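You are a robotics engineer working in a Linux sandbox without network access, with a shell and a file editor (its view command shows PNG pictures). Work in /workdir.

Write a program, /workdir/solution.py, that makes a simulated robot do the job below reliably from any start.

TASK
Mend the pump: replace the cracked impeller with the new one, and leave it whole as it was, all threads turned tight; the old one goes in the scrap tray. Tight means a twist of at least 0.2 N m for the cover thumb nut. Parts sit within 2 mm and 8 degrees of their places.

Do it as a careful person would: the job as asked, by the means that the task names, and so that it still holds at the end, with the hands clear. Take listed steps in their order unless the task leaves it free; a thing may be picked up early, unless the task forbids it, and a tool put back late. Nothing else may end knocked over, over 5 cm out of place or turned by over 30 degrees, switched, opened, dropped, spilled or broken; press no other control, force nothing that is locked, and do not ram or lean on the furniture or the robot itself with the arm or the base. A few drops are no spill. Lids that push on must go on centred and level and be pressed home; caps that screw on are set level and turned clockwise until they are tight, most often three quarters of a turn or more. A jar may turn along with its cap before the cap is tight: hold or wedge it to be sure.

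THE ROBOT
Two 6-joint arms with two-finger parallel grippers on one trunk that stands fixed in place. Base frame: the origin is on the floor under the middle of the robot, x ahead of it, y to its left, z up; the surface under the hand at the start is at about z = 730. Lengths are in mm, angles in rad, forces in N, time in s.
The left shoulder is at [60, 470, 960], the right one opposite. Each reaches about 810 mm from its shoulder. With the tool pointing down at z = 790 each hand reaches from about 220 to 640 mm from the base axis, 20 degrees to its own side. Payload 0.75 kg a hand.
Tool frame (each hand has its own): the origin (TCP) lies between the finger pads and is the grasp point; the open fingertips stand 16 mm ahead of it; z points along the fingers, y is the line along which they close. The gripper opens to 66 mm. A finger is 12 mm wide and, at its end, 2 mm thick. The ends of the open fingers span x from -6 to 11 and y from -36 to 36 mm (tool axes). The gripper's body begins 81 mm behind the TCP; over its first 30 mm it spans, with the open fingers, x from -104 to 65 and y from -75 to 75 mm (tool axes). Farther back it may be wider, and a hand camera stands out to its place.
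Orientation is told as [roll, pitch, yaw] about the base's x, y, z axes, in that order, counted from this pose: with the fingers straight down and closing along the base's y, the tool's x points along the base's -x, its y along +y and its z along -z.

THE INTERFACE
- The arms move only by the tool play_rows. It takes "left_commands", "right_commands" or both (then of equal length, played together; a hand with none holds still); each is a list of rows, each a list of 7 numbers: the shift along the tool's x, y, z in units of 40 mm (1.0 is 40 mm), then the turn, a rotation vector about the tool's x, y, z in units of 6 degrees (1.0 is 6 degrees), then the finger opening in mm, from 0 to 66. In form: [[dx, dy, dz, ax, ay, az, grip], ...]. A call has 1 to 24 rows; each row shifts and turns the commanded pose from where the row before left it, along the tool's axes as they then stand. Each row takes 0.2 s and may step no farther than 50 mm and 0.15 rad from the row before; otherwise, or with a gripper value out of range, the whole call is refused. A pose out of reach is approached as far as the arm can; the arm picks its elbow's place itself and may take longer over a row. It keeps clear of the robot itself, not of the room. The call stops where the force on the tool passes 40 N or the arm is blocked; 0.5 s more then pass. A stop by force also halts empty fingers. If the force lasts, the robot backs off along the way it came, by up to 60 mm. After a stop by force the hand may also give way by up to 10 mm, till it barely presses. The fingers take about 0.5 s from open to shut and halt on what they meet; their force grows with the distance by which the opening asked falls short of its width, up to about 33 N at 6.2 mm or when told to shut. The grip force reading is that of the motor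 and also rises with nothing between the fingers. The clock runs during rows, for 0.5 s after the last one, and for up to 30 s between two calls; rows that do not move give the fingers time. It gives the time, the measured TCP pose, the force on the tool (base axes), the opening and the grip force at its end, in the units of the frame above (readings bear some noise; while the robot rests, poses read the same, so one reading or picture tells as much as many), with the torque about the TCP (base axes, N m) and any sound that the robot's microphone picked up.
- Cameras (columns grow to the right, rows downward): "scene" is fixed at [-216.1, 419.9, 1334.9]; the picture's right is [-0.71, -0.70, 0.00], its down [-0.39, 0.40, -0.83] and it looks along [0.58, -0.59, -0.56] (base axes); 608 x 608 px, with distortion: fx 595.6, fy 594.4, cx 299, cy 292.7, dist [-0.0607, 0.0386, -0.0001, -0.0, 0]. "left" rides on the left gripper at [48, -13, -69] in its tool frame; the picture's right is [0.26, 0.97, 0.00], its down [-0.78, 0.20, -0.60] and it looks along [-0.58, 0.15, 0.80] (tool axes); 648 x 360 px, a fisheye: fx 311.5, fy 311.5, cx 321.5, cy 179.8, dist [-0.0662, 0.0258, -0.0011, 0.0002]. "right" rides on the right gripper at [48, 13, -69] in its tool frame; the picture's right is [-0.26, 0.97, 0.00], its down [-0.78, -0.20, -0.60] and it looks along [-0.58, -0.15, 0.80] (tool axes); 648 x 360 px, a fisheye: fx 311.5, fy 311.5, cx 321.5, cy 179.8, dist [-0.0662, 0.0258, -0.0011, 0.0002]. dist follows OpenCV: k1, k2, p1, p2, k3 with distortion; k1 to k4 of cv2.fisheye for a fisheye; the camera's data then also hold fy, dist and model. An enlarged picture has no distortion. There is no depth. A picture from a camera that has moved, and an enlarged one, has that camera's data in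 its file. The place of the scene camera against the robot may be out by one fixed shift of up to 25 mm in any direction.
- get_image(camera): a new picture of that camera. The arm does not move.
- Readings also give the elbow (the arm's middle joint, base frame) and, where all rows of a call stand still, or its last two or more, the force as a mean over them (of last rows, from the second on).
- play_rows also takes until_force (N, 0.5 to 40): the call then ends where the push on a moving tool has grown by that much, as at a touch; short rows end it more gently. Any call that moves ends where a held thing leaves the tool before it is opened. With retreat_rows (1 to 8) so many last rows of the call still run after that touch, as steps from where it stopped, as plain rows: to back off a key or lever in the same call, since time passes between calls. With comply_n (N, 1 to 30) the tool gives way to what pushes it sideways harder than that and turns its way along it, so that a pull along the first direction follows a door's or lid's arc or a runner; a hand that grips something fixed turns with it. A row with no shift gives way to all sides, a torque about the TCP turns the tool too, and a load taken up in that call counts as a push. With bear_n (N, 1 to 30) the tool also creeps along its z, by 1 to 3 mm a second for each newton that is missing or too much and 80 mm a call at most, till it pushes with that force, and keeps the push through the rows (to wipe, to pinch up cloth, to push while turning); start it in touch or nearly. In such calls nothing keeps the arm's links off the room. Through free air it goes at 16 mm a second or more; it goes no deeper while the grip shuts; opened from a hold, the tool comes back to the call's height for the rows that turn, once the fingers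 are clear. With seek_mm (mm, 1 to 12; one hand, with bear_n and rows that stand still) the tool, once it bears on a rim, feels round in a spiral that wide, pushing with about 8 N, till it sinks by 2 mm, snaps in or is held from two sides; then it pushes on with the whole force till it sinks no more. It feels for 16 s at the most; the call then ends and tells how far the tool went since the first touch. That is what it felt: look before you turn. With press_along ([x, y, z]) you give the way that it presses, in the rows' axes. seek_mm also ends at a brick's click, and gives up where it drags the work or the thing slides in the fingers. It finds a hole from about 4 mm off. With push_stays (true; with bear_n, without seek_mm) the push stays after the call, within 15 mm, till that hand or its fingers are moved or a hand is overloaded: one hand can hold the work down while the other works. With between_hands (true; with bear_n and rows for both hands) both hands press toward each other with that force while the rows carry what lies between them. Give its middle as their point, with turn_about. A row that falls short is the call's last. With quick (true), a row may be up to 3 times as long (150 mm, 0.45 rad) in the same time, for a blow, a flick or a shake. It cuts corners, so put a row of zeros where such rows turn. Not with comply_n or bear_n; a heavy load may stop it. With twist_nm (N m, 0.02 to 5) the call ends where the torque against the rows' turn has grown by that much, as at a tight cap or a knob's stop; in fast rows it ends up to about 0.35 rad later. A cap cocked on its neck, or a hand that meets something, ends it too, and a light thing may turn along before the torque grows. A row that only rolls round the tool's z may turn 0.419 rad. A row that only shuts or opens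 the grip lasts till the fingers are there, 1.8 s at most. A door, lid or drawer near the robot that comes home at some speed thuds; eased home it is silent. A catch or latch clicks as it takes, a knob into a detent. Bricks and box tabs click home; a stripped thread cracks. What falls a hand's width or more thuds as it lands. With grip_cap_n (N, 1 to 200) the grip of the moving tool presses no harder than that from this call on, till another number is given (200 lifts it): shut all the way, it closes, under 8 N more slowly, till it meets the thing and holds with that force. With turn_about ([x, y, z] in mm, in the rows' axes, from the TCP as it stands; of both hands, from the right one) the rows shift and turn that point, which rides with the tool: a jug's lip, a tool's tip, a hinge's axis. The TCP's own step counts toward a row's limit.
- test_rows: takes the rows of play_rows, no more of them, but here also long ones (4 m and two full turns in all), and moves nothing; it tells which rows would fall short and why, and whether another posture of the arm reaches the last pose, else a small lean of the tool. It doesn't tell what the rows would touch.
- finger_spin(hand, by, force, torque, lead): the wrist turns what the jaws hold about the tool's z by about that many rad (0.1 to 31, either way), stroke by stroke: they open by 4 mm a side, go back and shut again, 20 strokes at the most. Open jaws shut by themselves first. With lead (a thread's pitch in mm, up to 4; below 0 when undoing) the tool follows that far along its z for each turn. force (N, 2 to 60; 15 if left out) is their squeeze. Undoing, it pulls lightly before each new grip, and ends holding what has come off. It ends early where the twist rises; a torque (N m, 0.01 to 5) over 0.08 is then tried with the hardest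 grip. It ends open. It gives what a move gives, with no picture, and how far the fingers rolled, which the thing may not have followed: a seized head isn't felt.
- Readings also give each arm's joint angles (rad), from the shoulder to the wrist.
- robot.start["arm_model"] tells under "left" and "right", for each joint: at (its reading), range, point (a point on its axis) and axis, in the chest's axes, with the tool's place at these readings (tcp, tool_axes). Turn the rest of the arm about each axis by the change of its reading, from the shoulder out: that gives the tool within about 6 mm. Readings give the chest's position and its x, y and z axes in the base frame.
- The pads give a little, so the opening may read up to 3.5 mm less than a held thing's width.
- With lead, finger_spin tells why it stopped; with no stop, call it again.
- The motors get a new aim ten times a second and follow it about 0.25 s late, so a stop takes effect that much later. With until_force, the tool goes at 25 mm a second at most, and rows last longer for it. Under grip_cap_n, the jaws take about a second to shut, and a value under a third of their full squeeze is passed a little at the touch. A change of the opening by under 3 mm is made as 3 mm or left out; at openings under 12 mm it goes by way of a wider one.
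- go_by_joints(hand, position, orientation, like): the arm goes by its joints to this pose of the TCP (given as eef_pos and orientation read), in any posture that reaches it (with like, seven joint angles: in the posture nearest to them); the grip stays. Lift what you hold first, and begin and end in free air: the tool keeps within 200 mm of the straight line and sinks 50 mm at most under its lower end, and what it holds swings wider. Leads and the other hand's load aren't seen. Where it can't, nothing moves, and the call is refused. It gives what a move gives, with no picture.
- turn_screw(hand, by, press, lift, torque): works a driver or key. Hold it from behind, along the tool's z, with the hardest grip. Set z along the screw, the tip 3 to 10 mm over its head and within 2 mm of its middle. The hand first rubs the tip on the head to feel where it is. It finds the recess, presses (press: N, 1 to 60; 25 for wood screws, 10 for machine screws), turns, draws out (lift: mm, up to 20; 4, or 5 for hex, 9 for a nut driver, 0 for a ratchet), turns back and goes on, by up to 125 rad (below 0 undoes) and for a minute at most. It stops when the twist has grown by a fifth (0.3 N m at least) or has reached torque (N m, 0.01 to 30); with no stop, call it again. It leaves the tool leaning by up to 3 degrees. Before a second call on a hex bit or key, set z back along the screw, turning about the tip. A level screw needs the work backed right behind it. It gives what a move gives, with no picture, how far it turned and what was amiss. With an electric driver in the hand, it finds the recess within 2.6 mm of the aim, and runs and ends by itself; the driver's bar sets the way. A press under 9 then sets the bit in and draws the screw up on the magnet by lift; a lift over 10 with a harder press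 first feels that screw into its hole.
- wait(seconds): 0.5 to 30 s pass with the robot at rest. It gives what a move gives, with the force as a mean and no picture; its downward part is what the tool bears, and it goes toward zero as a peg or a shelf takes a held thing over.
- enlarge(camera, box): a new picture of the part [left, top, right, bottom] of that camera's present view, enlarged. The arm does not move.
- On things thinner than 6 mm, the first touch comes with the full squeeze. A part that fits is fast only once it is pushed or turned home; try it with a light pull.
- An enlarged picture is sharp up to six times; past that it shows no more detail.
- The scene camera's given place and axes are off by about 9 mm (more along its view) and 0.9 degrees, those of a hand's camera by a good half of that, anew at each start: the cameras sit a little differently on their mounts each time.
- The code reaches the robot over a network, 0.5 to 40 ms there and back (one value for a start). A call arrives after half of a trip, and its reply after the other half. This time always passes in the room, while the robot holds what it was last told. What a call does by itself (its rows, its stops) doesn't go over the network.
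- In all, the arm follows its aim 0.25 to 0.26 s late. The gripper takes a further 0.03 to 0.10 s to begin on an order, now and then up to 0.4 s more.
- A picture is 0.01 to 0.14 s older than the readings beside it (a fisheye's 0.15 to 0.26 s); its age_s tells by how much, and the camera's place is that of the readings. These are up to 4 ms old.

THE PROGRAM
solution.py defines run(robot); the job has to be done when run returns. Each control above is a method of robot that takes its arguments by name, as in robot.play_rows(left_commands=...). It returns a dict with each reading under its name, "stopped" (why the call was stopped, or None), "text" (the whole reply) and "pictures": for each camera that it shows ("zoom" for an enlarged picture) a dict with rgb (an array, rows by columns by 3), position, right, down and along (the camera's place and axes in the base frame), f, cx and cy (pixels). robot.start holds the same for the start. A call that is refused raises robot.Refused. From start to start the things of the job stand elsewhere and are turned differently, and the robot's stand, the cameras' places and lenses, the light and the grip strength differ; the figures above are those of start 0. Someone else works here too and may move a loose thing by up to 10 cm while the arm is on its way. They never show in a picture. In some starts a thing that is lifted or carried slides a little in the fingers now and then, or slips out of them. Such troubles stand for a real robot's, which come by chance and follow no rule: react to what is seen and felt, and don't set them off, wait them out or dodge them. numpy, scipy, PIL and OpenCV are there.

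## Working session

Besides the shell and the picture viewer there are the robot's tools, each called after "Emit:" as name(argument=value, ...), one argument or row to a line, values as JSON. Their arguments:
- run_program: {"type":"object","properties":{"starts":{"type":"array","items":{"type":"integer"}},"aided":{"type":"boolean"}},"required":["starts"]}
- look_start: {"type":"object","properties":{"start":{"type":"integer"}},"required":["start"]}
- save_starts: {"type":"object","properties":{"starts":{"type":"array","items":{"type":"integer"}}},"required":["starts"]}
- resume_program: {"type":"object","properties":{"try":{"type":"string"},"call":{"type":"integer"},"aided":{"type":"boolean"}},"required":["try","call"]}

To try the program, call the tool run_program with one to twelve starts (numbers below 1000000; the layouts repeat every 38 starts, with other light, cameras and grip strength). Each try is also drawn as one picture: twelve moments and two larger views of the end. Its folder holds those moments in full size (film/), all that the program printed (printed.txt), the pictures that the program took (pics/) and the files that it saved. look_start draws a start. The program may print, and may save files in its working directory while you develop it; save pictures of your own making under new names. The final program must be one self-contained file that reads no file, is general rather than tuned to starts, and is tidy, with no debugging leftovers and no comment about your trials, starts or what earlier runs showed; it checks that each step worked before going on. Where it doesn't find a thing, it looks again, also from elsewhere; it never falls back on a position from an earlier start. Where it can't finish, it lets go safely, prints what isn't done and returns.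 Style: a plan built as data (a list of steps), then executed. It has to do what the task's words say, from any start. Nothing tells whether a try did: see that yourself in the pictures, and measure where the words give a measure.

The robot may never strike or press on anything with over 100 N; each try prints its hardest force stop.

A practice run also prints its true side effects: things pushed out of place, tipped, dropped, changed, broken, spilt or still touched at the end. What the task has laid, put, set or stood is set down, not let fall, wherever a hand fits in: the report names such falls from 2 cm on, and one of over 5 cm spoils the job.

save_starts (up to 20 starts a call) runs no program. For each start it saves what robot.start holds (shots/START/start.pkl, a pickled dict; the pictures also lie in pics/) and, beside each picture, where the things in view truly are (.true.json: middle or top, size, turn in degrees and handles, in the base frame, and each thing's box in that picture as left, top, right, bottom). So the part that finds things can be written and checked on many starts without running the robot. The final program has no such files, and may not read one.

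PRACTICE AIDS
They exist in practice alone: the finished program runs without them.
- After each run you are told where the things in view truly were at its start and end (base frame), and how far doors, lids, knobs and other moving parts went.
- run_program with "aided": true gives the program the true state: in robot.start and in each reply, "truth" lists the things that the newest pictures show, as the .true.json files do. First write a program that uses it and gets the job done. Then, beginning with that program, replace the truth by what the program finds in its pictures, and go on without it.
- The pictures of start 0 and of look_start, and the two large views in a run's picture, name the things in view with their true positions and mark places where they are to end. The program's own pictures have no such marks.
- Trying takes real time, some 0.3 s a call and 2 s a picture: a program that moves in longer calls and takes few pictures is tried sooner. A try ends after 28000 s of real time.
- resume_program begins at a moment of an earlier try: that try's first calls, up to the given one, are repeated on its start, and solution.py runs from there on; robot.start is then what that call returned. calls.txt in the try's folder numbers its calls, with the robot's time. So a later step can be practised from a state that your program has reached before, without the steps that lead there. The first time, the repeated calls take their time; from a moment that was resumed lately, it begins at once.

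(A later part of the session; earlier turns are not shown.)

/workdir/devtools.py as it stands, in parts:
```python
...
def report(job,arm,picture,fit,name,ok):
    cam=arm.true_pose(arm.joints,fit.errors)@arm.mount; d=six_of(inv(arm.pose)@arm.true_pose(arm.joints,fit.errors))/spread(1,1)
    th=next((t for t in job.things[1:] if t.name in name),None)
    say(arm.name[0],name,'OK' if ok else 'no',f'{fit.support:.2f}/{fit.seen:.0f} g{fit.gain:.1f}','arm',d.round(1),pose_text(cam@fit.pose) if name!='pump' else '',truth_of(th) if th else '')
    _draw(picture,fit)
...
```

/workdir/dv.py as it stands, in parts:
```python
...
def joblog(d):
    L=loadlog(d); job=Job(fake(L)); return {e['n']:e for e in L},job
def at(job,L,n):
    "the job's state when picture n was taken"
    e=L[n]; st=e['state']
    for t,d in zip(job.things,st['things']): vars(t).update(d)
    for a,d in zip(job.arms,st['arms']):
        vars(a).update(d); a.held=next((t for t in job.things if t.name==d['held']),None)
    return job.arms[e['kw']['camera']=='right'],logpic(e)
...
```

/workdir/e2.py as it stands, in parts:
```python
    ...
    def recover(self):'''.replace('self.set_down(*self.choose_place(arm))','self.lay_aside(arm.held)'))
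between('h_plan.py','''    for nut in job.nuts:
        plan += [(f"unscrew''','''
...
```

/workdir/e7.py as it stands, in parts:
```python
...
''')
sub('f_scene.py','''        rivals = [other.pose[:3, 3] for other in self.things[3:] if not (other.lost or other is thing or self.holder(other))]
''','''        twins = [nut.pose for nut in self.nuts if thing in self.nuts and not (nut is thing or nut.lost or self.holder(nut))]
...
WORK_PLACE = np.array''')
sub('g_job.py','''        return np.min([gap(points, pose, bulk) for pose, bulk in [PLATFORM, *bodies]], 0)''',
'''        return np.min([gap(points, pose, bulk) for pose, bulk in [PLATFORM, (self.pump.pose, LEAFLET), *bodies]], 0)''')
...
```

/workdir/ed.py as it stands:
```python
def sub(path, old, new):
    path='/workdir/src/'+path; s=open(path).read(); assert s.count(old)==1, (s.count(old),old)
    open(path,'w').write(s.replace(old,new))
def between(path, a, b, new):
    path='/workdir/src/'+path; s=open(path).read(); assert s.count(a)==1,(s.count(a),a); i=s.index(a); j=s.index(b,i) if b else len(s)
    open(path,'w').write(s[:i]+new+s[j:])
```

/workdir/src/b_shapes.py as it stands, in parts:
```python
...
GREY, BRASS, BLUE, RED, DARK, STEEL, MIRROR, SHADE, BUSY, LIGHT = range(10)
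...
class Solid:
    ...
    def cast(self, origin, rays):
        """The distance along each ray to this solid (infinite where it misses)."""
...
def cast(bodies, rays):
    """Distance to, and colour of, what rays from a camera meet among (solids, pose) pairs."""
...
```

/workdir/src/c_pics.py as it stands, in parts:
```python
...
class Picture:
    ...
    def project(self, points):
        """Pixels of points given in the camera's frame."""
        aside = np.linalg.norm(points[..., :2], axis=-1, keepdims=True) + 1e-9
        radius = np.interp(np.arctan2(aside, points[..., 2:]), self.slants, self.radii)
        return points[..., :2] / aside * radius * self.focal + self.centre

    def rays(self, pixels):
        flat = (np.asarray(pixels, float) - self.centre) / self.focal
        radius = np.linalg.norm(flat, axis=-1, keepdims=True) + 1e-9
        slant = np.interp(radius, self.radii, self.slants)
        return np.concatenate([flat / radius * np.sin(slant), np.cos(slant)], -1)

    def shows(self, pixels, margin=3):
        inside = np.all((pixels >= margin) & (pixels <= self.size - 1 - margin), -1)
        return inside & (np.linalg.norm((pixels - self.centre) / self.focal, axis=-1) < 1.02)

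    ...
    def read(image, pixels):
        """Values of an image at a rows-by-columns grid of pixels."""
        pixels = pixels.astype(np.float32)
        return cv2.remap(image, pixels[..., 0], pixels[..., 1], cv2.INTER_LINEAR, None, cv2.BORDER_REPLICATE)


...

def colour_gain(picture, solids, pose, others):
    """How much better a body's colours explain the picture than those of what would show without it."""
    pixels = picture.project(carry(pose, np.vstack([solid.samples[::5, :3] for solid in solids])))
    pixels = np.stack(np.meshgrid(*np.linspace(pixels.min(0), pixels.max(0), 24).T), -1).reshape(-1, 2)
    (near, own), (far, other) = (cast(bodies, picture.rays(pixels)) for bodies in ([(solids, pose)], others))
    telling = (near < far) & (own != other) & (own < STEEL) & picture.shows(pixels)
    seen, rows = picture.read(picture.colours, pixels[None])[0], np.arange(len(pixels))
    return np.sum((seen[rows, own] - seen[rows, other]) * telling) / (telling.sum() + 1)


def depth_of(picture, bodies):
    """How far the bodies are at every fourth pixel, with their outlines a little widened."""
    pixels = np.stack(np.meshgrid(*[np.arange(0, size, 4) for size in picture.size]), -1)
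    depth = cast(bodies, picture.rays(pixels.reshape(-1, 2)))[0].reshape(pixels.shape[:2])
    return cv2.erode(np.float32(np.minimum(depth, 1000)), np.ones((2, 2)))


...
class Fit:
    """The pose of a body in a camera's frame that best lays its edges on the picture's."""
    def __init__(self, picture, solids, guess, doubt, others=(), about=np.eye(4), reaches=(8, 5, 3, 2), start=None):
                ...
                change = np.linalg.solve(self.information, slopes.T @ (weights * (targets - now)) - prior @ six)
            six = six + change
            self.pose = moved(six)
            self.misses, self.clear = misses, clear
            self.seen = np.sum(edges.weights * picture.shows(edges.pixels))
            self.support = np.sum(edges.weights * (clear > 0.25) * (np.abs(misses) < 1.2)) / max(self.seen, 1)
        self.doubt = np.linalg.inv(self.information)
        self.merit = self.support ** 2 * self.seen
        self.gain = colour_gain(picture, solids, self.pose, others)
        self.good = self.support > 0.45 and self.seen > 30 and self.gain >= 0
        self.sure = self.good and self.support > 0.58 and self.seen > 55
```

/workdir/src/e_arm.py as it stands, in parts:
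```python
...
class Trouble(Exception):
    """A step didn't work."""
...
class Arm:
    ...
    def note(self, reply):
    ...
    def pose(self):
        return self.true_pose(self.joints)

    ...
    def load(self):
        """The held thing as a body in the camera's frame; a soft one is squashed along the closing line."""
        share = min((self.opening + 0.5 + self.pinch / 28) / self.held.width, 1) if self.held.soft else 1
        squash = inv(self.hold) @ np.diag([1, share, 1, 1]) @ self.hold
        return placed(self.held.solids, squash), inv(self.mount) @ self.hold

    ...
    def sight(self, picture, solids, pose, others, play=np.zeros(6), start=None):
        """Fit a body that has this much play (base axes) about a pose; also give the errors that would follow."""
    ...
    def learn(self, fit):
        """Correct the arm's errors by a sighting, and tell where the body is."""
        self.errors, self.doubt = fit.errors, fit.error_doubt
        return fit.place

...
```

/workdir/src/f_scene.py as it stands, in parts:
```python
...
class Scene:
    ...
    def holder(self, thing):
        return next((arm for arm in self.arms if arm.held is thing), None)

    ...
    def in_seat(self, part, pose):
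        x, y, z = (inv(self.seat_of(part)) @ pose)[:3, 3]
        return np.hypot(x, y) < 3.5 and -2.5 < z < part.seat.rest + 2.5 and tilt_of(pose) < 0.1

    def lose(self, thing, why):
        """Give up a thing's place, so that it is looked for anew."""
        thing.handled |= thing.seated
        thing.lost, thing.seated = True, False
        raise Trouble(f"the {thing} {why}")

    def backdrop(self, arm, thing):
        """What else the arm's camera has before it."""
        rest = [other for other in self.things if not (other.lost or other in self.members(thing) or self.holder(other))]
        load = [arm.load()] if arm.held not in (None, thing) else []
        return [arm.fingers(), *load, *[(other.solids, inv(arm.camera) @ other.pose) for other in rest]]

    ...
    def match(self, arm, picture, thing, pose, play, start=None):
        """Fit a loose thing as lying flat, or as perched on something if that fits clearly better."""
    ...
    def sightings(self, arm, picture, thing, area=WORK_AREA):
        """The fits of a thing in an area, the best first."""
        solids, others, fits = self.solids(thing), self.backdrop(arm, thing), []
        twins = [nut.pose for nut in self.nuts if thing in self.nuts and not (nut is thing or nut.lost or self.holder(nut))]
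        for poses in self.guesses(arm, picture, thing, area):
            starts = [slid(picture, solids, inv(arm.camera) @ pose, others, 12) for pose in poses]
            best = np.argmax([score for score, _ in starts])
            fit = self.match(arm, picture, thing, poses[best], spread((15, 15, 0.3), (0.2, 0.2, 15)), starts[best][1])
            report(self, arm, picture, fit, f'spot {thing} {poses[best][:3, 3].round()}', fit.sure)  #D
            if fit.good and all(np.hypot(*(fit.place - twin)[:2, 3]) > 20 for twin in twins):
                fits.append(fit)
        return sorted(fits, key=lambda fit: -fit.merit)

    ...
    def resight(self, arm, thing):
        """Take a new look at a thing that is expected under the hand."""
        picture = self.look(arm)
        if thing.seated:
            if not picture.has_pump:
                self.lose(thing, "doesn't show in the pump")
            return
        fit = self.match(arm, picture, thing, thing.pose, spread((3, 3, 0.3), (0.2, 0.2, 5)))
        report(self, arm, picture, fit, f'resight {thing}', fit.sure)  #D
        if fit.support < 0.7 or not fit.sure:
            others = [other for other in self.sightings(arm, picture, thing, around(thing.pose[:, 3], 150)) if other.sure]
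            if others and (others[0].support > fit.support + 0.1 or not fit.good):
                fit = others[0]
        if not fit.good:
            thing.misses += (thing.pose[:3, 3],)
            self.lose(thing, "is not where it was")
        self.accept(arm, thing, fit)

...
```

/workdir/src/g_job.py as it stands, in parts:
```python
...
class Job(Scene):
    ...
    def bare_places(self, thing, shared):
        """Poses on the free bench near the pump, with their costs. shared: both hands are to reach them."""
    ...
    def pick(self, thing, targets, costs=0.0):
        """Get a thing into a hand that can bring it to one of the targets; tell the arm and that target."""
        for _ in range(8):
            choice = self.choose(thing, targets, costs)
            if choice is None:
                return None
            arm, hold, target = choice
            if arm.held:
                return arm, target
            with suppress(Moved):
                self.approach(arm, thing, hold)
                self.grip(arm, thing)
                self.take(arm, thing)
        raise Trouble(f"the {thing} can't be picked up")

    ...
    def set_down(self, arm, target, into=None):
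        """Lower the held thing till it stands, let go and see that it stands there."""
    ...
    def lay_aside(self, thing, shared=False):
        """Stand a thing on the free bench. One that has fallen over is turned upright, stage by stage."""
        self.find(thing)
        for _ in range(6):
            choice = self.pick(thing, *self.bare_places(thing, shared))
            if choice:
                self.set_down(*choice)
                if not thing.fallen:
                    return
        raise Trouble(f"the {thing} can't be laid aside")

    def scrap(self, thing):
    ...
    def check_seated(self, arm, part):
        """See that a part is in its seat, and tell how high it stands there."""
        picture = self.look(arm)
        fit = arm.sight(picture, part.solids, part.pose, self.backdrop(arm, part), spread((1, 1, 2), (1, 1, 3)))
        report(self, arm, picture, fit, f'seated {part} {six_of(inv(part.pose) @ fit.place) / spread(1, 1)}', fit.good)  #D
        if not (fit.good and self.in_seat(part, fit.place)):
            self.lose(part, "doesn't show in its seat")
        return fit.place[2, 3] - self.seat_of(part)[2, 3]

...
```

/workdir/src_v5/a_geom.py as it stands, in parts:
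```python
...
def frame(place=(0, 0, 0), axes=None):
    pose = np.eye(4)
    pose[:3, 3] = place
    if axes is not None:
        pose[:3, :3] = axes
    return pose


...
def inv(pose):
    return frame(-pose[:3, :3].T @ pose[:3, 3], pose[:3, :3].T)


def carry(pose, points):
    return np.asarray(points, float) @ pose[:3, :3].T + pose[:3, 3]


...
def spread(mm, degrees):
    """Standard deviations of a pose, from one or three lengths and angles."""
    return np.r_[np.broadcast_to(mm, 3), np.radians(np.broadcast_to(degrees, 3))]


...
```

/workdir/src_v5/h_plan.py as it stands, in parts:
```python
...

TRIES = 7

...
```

```bash
cd /workdir; python - <<'E'
import cv2,numpy as np
ims=[cv2.imread(f'runs/032_start40/fit{n:04d}.jpg') for n in (271,274,277,280)]
cv2.imwrite('v/a.png',cv2.resize(np.vstack([np.hstack(ims[:2]),np.hstack(ims[2:])]),None,fx=.72,fy=.72,interpolation=cv2.INTER_AREA))
E
grep "^\[271 " runs/032_start40/dev.txt | cut -c1-170
```

```text
[271 529s] l pump OK 0.88/410 g0.9 arm [ 0.5  0.5 -0.6 -0.1  0.1 -0.2]  
[271 529s] l spot left thumb nut [398.  44. 815.] no 0.58/23 g0.0 arm [-0. -0. -0.  0.  0.  0.] (396.7,55.4,815.0 y74.9 t0.0) T(400,-59,822 y0 t0)
[271 529s] l spot left thumb nut [398.  44. 820.] no 0.67/23 g0.0 arm [-0.  0. -0.  0.  0.  0.] (394.1,56.5,820.5 y74.8 t0.0) T(400,-59,822 y0 t0)
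[271 529s] l spot left thumb nut [398.  44. 826.] no 0.32/28 g0.0 arm [ 0. -0.  0. -0. -0. -0.] (412.7,43.0,826.0 y75.0 t0.0) T(400,-59,822 y0 t0)
[271 529s] l spot left thumb nut [230. -24. 730.] no 1.00/2 g0.0 arm [ 0.  0.  0. -0. -0.  0.] (239.7,-35.4,730.0 y75.0 t0.0) T(400,-59,822 y0 t0)
[271 529s] l spot left thumb nut [324. 166. 730.] no 0.17/71 g0.0 arm [ 0. -0. -0. -0.  0. -0.] (329.9,156.9,730.0 y75.2 t0.0) T(400,-59,822 y0 t0)
[271 529s] l spot left thumb nut [216. -38. 730.] no 0.48/26 g0.0 arm [ 0. -0.  0. -0. -0.  0.] (217.2,-40.4,730.0 y75.0 t0.0) T(400,-59,822 y0 t0)
[271 529s] l spot left thumb nut [402. -70. 730.] no 0.92/7 g0.0 arm [ 0.  0. -0.  0. -0.  0.] (411.7,-60.1,730.0 y75.1 t0.0) T(400,-59,822 y0 t0)
[271 529s] l spot left thumb nut [382. -54. 815.] OK 0.92/61 g0.0 arm [ 0.  0.  0. -0. -0.  0.] (397.8,-64.0,815.0 y74.7 t0.0) T(400,-59,822 y0 t0)
[271 529s] l spot left thumb nut [428. 226. 743.] OK 0.67/63 g0.0 arm [-0. -0. -0. -0.  0.  0.] (423.5,222.0,741.5 y-58.5 t88.5) T(400,-59,822 y0 t0)
[271 529s] l spot left thumb nut [352. -69. 743.] no 0.54/54 g0.0 arm [-0. -0.  0. -0.  0. -0.] (347.0,-70.9,742.9 y86.9 t90.0) T(400,-59,822 y0 t0)
[271 529s] l spot left thumb nut [403. 164. 743.] no 0.56/55 g0.0 arm [-0.  0. -0.  0.  0. -0.] (402.5,158.0,757.9 y-143.5 t116.2) T(400,-59,822 y0 t0)
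[271 529s] l spot left thumb nut [416. 142. 743.] OK 0.77/61 g0.0 arm [-0.  0. -0.  0.  0.  0.] (408.0,149.3,757.7 y-148.0 t119.3) T(400,-59,822 y0 t0)
[271 529s] l spot left thumb nut [393. -64. 828.] no 0.73/54 g0.0 arm [ 0. -0. -0. -0. -0.  0.] (397.1,-65.4,827.4 y122.7 t92.1) T(400,-59,822 y0 t0)
[271 529s] l spot left thumb nut [230. -24. 744.] no 1.00/2 g0.0 arm [ 0.  0.  0. -0. -0.  0.] (240.0,-37.3,744.0 y75.0 t180.0) T(400,-59,822 y0 t0)
[271 529s] l spot left thumb nut [324. 166. 744.] no 0.16/91 g0.0 arm [-0. -0. -0. -0.  0. -0.] (332.0,158.7,744.0 y74.9 t180.0) T(400,-59,822 y0 t0)
[271 529s] l spot left thumb nut [216. -38. 744.] no 0.31/34 g0.0 arm [ 0.  0.  0. -0. -0.  0.] (215.9,-42.4,744.0 y75.1 t180.0) T(400,-59,822 y0 t0)
[271 529s] l spot left thumb nut [402. -70. 744.] no 1.00/3 g0.0 arm [ 0.  0. -0.  0. -0.  0.] (411.4,-60.0,744.0 y75.0 t180.0) T(400,-59,822 y0 t0)
[271 529s] l spot left thumb nut [382. -54. 829.] no 0.36/67 g0.0 arm [ 0. -0. -0. -0. -0.  0.] (389.6,-51.4,829.0 y74.3 t180.0) T(400,-59,822 y0 t0)
```

View /workdir/v/a.png

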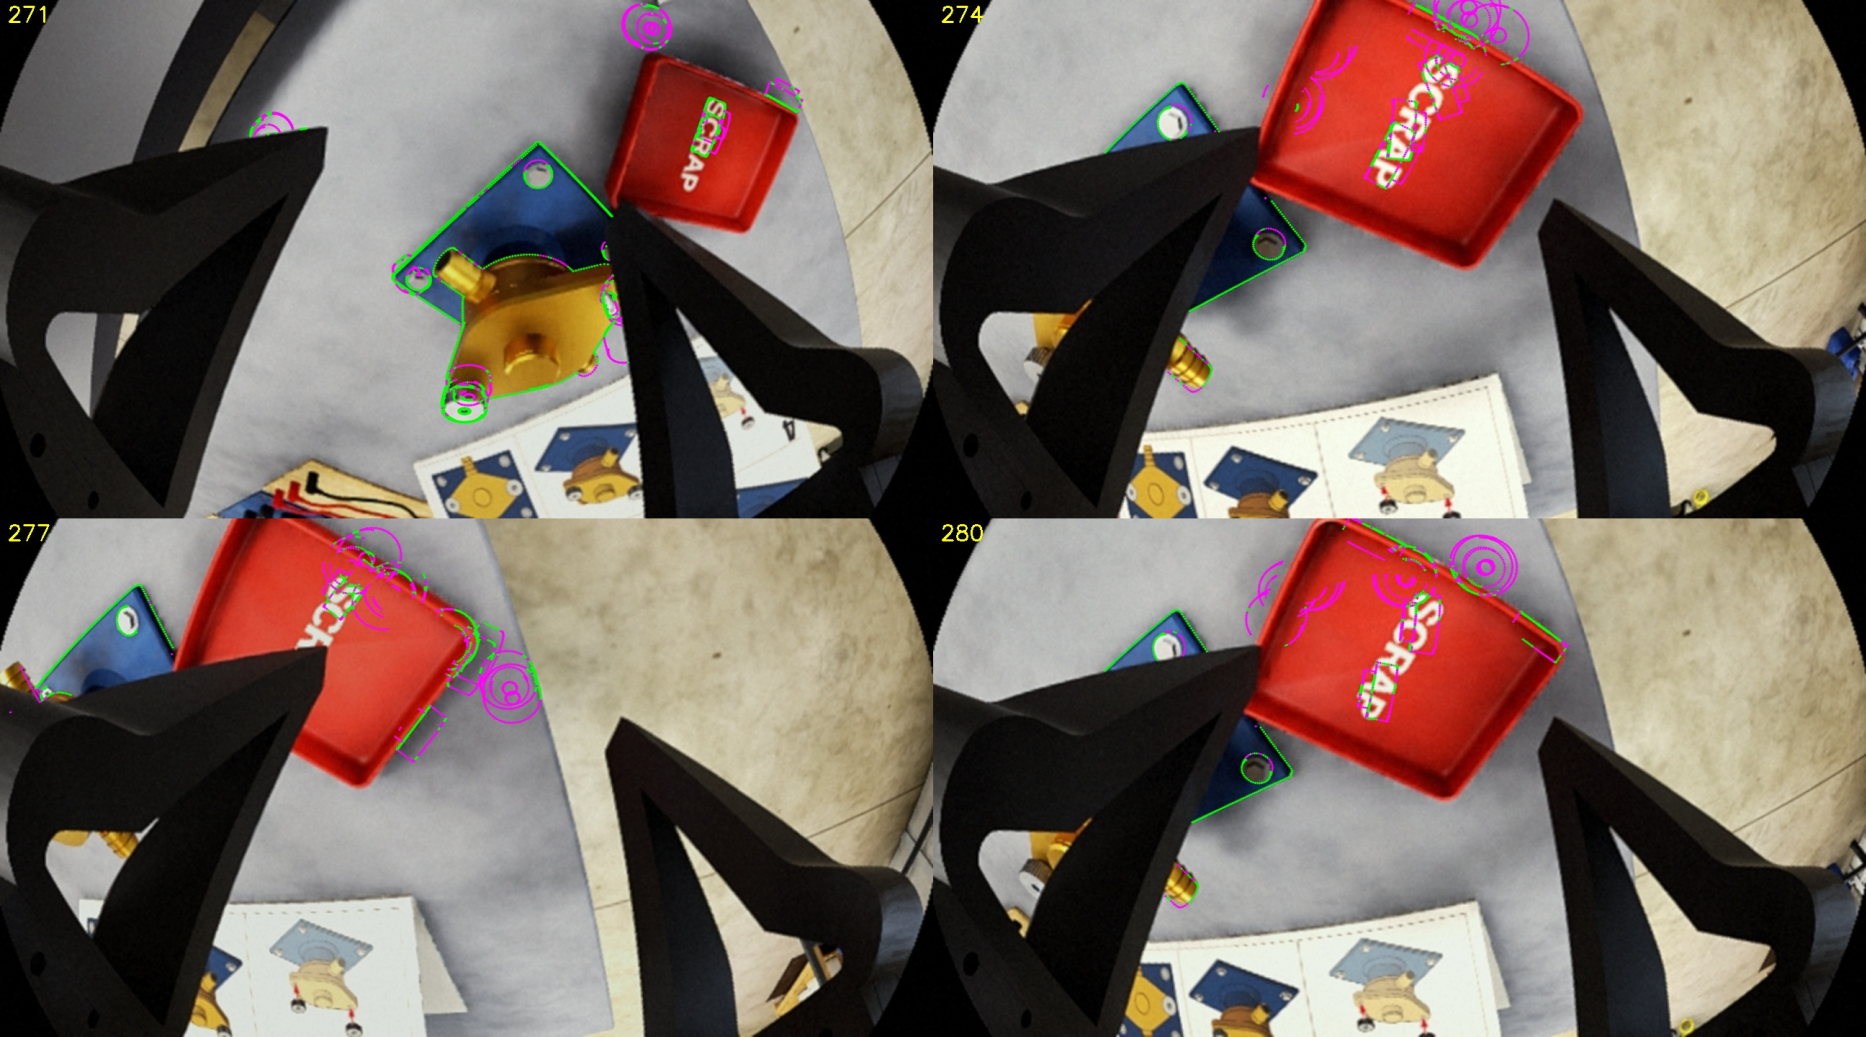

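```bash
cd /workdir; sed -i 's/telling = (near < far) \& (own != other) \& (own < STEEL) \& picture.shows(pixels)/telling = (near < far) \& (own != other) \& ((own < STEEL) | np.isin(other, (BRASS, BLUE, RED))) \& picture.shows(pixels)/' src/c_pics.py; grep -n "telling =" src/c_pics.py; cat > t42.py <<'E'
# gains of true fits
from dv import *
import re,collections
G=collections.defaultdict(list)
for run in sys.argv[1:]:
    L,job=joblog('runs/'+run)
    for l in open(f'runs/{run}/dev.txt'):
        m=re.match(r'\[(\d+) .*?\] \w (seated|hold|resight) ((?:left|right) thumb nut|cover|\w+ impeller|scrap tray)',l)
        if not m: continue
        n=int(m[1]); arm,p=at(job,L,n); arm.note(L[n-1]['r']); th=next(t for t in job.things if t.name==m[3])
        if arm.held:
            solids,guess=arm.load(); f=Fit(p,solids,guess,spread(2,3),job.backdrop(arm,arm.held),inv(arm.hold)@frame(arm.held.pad),(12,8,5,3,2))
            if arm.held is not th: continue
        else:
            f=arm.sight(p,job.solids(job.pump),job.pump.pose,job.backdrop(arm,job.pump))
            if f.sure: arm.learn(f)
            f=arm.sight(p,th.solids,th.pose,job.backdrop(arm,th),spread((2,2,1),(1,1,3)))
        if f.support>.45: G[m[2],m[3].split()[-1] if 'nut' in m[3] else m[3]].append((f.gain,f.support,run[4:],n))
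for k,v in sorted(G.items()):
    v.sort(); print(k,len(v),'gain',np.percentile([x[0] for x in v],[0,10,50,100]),'support',np.percentile([x[1] for x in v],[0,10,50]),[x[2:] for x in v[:2]])
E
python t42.py 031_start40 031_start45 031_start58 031_start60 031_start93 027_start50 027_start55 027_start63 027_start67; python t32.py 032_start40 nut0 268 280
```

```text
148:    telling = (near < far) & (own != other) & ((own < STEEL) | np.isin(other, (BRASS, BLUE, RED))) & picture.shows(pixels)
('hold', 'cover') 46 gain [0.79 0.91 0.95 0.99] support [0.74 0.8  0.86] [('start50', 255), ('start50', 155)]
('hold', 'cracked impeller') 35 gain [0.45 0.53 0.67 0.82] support [0.6  0.67 0.73] [('start45', 203), ('start67', 181)]
('hold', 'new impeller') 23 gain [0.77 0.84 0.89 0.95] support [0.61 0.68 0.73] [('start67', 212), ('start67', 246)]
('hold', 'nut') 80 gain [-0.9   0.    0.64  0.99] support [0.64 0.7  0.8 ] [('start60', 65), ('start55', 300)]
('resight', 'cover') 28 gain [0.15 0.66 0.98 0.99] support [0.83 0.93 0.98] [('start50', 229), ('start50', 240)]
('resight', 'cracked impeller') 25 gain [0.52 0.57 0.73 0.87] support [0.57 0.65 0.81] [('start60', 223), ('start50', 191)]
('resight', 'new impeller') 22 gain [0.72 0.82 0.89 0.94] support [0.57 0.64 0.86] [('start40', 202), ('start63', 211)]
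('resight', 'nut') 57 gain [0.   0.   0.   0.99] support [0.48 0.59 0.79] [('start55', 221), ('start67', 335)]
('seated', 'cover') 9 gain [0.92 0.93 0.95 0.98] support [0.85 0.86 0.89] [('start67', 328), ('start58', 409)]
('seated', 'new impeller') 9 gain [0.81 0.83 0.88 0.94] support [0.48 0.49 0.6 ] [('start67', 292), ('start63', 265)]
('seated', 'nut') 36 gain [0.35 0.44 0.77 0.95] support [0.63 0.78 0.89] [('start58', 540), ('start93', 746)]
271 7.4s [([314.0, 177.0, 743.0], -12.0, 90), ([400.0, -59.0, 822.0], -90.0, 0)]
      0.77/61 [403. 146. 754.] [-148.  119.] 
      0.67/63 [427. 216. 742.] [-59.  88.] 
      0.56/55 [397. 154. 755.] [-144.  116.] 
274 5.8s [([314.0, 177.0, 743.0], -12.0, 90), ([400.0, -59.0, 822.0], -90.0, 0)]
      0.59/80 [403. 160. 763.] [-146.   93.] 
277 5.9s [([314.0, 177.0, 743.0], -12.0, 90), ([400.0, -59.0, 822.0], -90.0, 0)]
280 5.9s [([314.0, 177.0, 743.0], -12.0, 90), ([400.0, -59.0, 822.0], -90.0, 0)]
      0.57/74 [422. 135. 758.] [-147.   93.] 
```

```bash
cd /workdir; cat > e8.py <<'E'
from ed import *
sub('c_pics.py','''        self.gain = colour_gain(picture, solids, self.pose, others)
        self.good = self.support > 0.45 and self.seen > 30 and self.gain >= 0
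        self.sure = self.good and self.support > 0.58 and self.seen > 55
''','''        self.good = self.support > 0.45 and self.seen > 30
        self.sure = self.support > 0.58 and self.seen > 55
''')
between('c_pics.py','def colour_gain(','def depth_of','''def colours_agree(picture, solids, pose, others):
    """Whether a body's colours explain the picture clearly better than those of what would show without it."""
    pixels = picture.project(carry(pose, np.vstack([solid.samples[::5, :3] for solid in solids])))
    pixels = np.stack(np.meshgrid(*np.linspace(pixels.min(0), pixels.max(0), 24).T), -1).reshape(-1, 2)
    (near, own), (far, other) = (cast(bodies, picture.rays(pixels)) for bodies in ([(solids, pose)], others))
    telling = (near < far) & (own != other) & ((own < STEEL) | np.isin(other, (BRASS, BLUE, RED))) & picture.shows(pixels)
    seen, rows = picture.read(picture.colours, pixels[None])[0], np.arange(len(pixels))
    return np.sum((seen[rows, own] - seen[rows, other] - 0.2) * telling) > -3


''')
sub('f_scene.py','''            if fit.good and all(np.hypot(*(fit.place - twin)[:2, 3]) > 20 for twin in twins):
                fits.append(fit)
''','''            if fit.good and colours_agree(picture, solids, fit.pose, others):
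                fits += [fit] if all(np.hypot(*(fit.place - twin)[:2, 3]) > 20 for twin in twins) else []
''')
sub('f_scene.py','''        thing.lost, thing.seated = True, False
''','''        thing.lost, thing.seated, thing.misses = True, False, (*thing.misses, thing.pose[:3, 3])
''')
sub('f_scene.py','''            thing.misses += (thing.pose[:3, 3],)
            self.lose(thing, "is not''','''            self.lose(thing, "is not''')
sub('g_job.py','''        for _ in range(6):
            choice = self.pick(thing, *self.bare_places(thing, shared))
            if choice:
                self.set_down(*choice)
                if not thing.fallen:
                    return
        raise Trouble(f"the {thing} can't be laid aside")
''','''        for _ in range(8):
            fallen = thing.fallen
            choice = self.pick(thing, *self.bare_places(thing, shared))
            if choice:
                self.set_down(*choice)
                if not thing.fallen:
                    return
            elif thing.fallen == fallen and not self.holder(thing):
                self.lose(thing, "lies where no hand can take it")
        raise Trouble(f"the {thing} can't be laid aside")
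''')
sub('g_job.py','''        fit = arm.sight(picture, part.solids, part.pose, self.backdrop(arm, part), spread((1, 1, 2), (1, 1, 3)))
''','''        others = self.backdrop(arm, part)
        fit = arm.sight(picture, part.solids, part.pose, others, spread((1, 1, 2), (1, 1, 3)))
''')
sub('g_job.py','''        if not (fit.good and self.in_seat(part, fit.place)):''','''        if not (fit.good and self.in_seat(part, fit.place) and colours_agree(picture, part.solids, fit.pose, others)):''')
sub('h_plan.py','TRIES = 7','TRIES = 10')
E
python e8.py; sed -i "s/ g{fit.gain:.1f}//" devtools.py; python t32.py 032_start40 nut0 268 280; python t32.py 031_start46 cover 452 506 2>&1 | cut -c1-160
```

```text
271 7.4s [([314.0, 177.0, 743.0], -12.0, 90), ([400.0, -59.0, 822.0], -90.0, 0)]
      0.77/61 [403. 146. 754.] [-148.  119.] 
      0.67/63 [427. 216. 742.] [-59.  88.] 
      0.56/55 [397. 154. 755.] [-144.  116.] 
274 5.5s [([314.0, 177.0, 743.0], -12.0, 90), ([400.0, -59.0, 822.0], -90.0, 0)]
      0.59/80 [403. 160. 763.] [-146.   93.] 
277 5.6s [([314.0, 177.0, 743.0], -12.0, 90), ([400.0, -59.0, 822.0], -90.0, 0)]
280 5.5s [([314.0, 177.0, 743.0], -12.0, 90), ([400.0, -59.0, 822.0], -90.0, 0)]
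      0.57/74 [422. 135. 758.] [-147.   93.] 
457 3.5s [([467.0, 208.0, 761.0], -127.0, 10)]
460 3.5s [([467.0, 208.0, 761.0], -127.0, 10)]
463 3.6s [([467.0, 208.0, 761.0], -127.0, 10)]
466 3.6s [([467.0, 208.0, 761.0], -127.0, 10)]
      0.88/223 [469. 208. 758.] [-37.  10.] 
469 5.7s [([467.0, 208.0, 761.0], -127.0, 10)]
      0.60/145 [472. 209. 760.] [-38.   3.] 
472 4.2s [([467.0, 208.0, 761.0], -127.0, 10)]
      0.99/162 [468. 207. 759.] [-37.   8.] 
475 5.9s [([467.0, 208.0, 761.0], -127.0, 10)]
      0.88/124 [469. 208. 756.] [-36.  10.] 
479 4.2s [([467.0, 208.0, 761.0], -127.0, 10)]
      0.74/89 [469. 208. 756.] [-37.  10.] 
483 4.1s [([467.0, 208.0, 761.0], -127.0, 10)]
488 2.3s [([467.0, 208.0, 761.0], -127.0, 10)]
492 4.3s [([467.0, 208.0, 761.0], -127.0, 10)]
495 2.9s [([467.0, 208.0, 761.0], -127.0, 10)]
499 3.2s [([467.0, 208.0, 761.0], -127.0, 10)]
502 2.3s [([467.0, 208.0, 761.0], -127.0, 10)]
506 3.6s [([467.0, 208.0, 761.0], -127.0, 10)]
```

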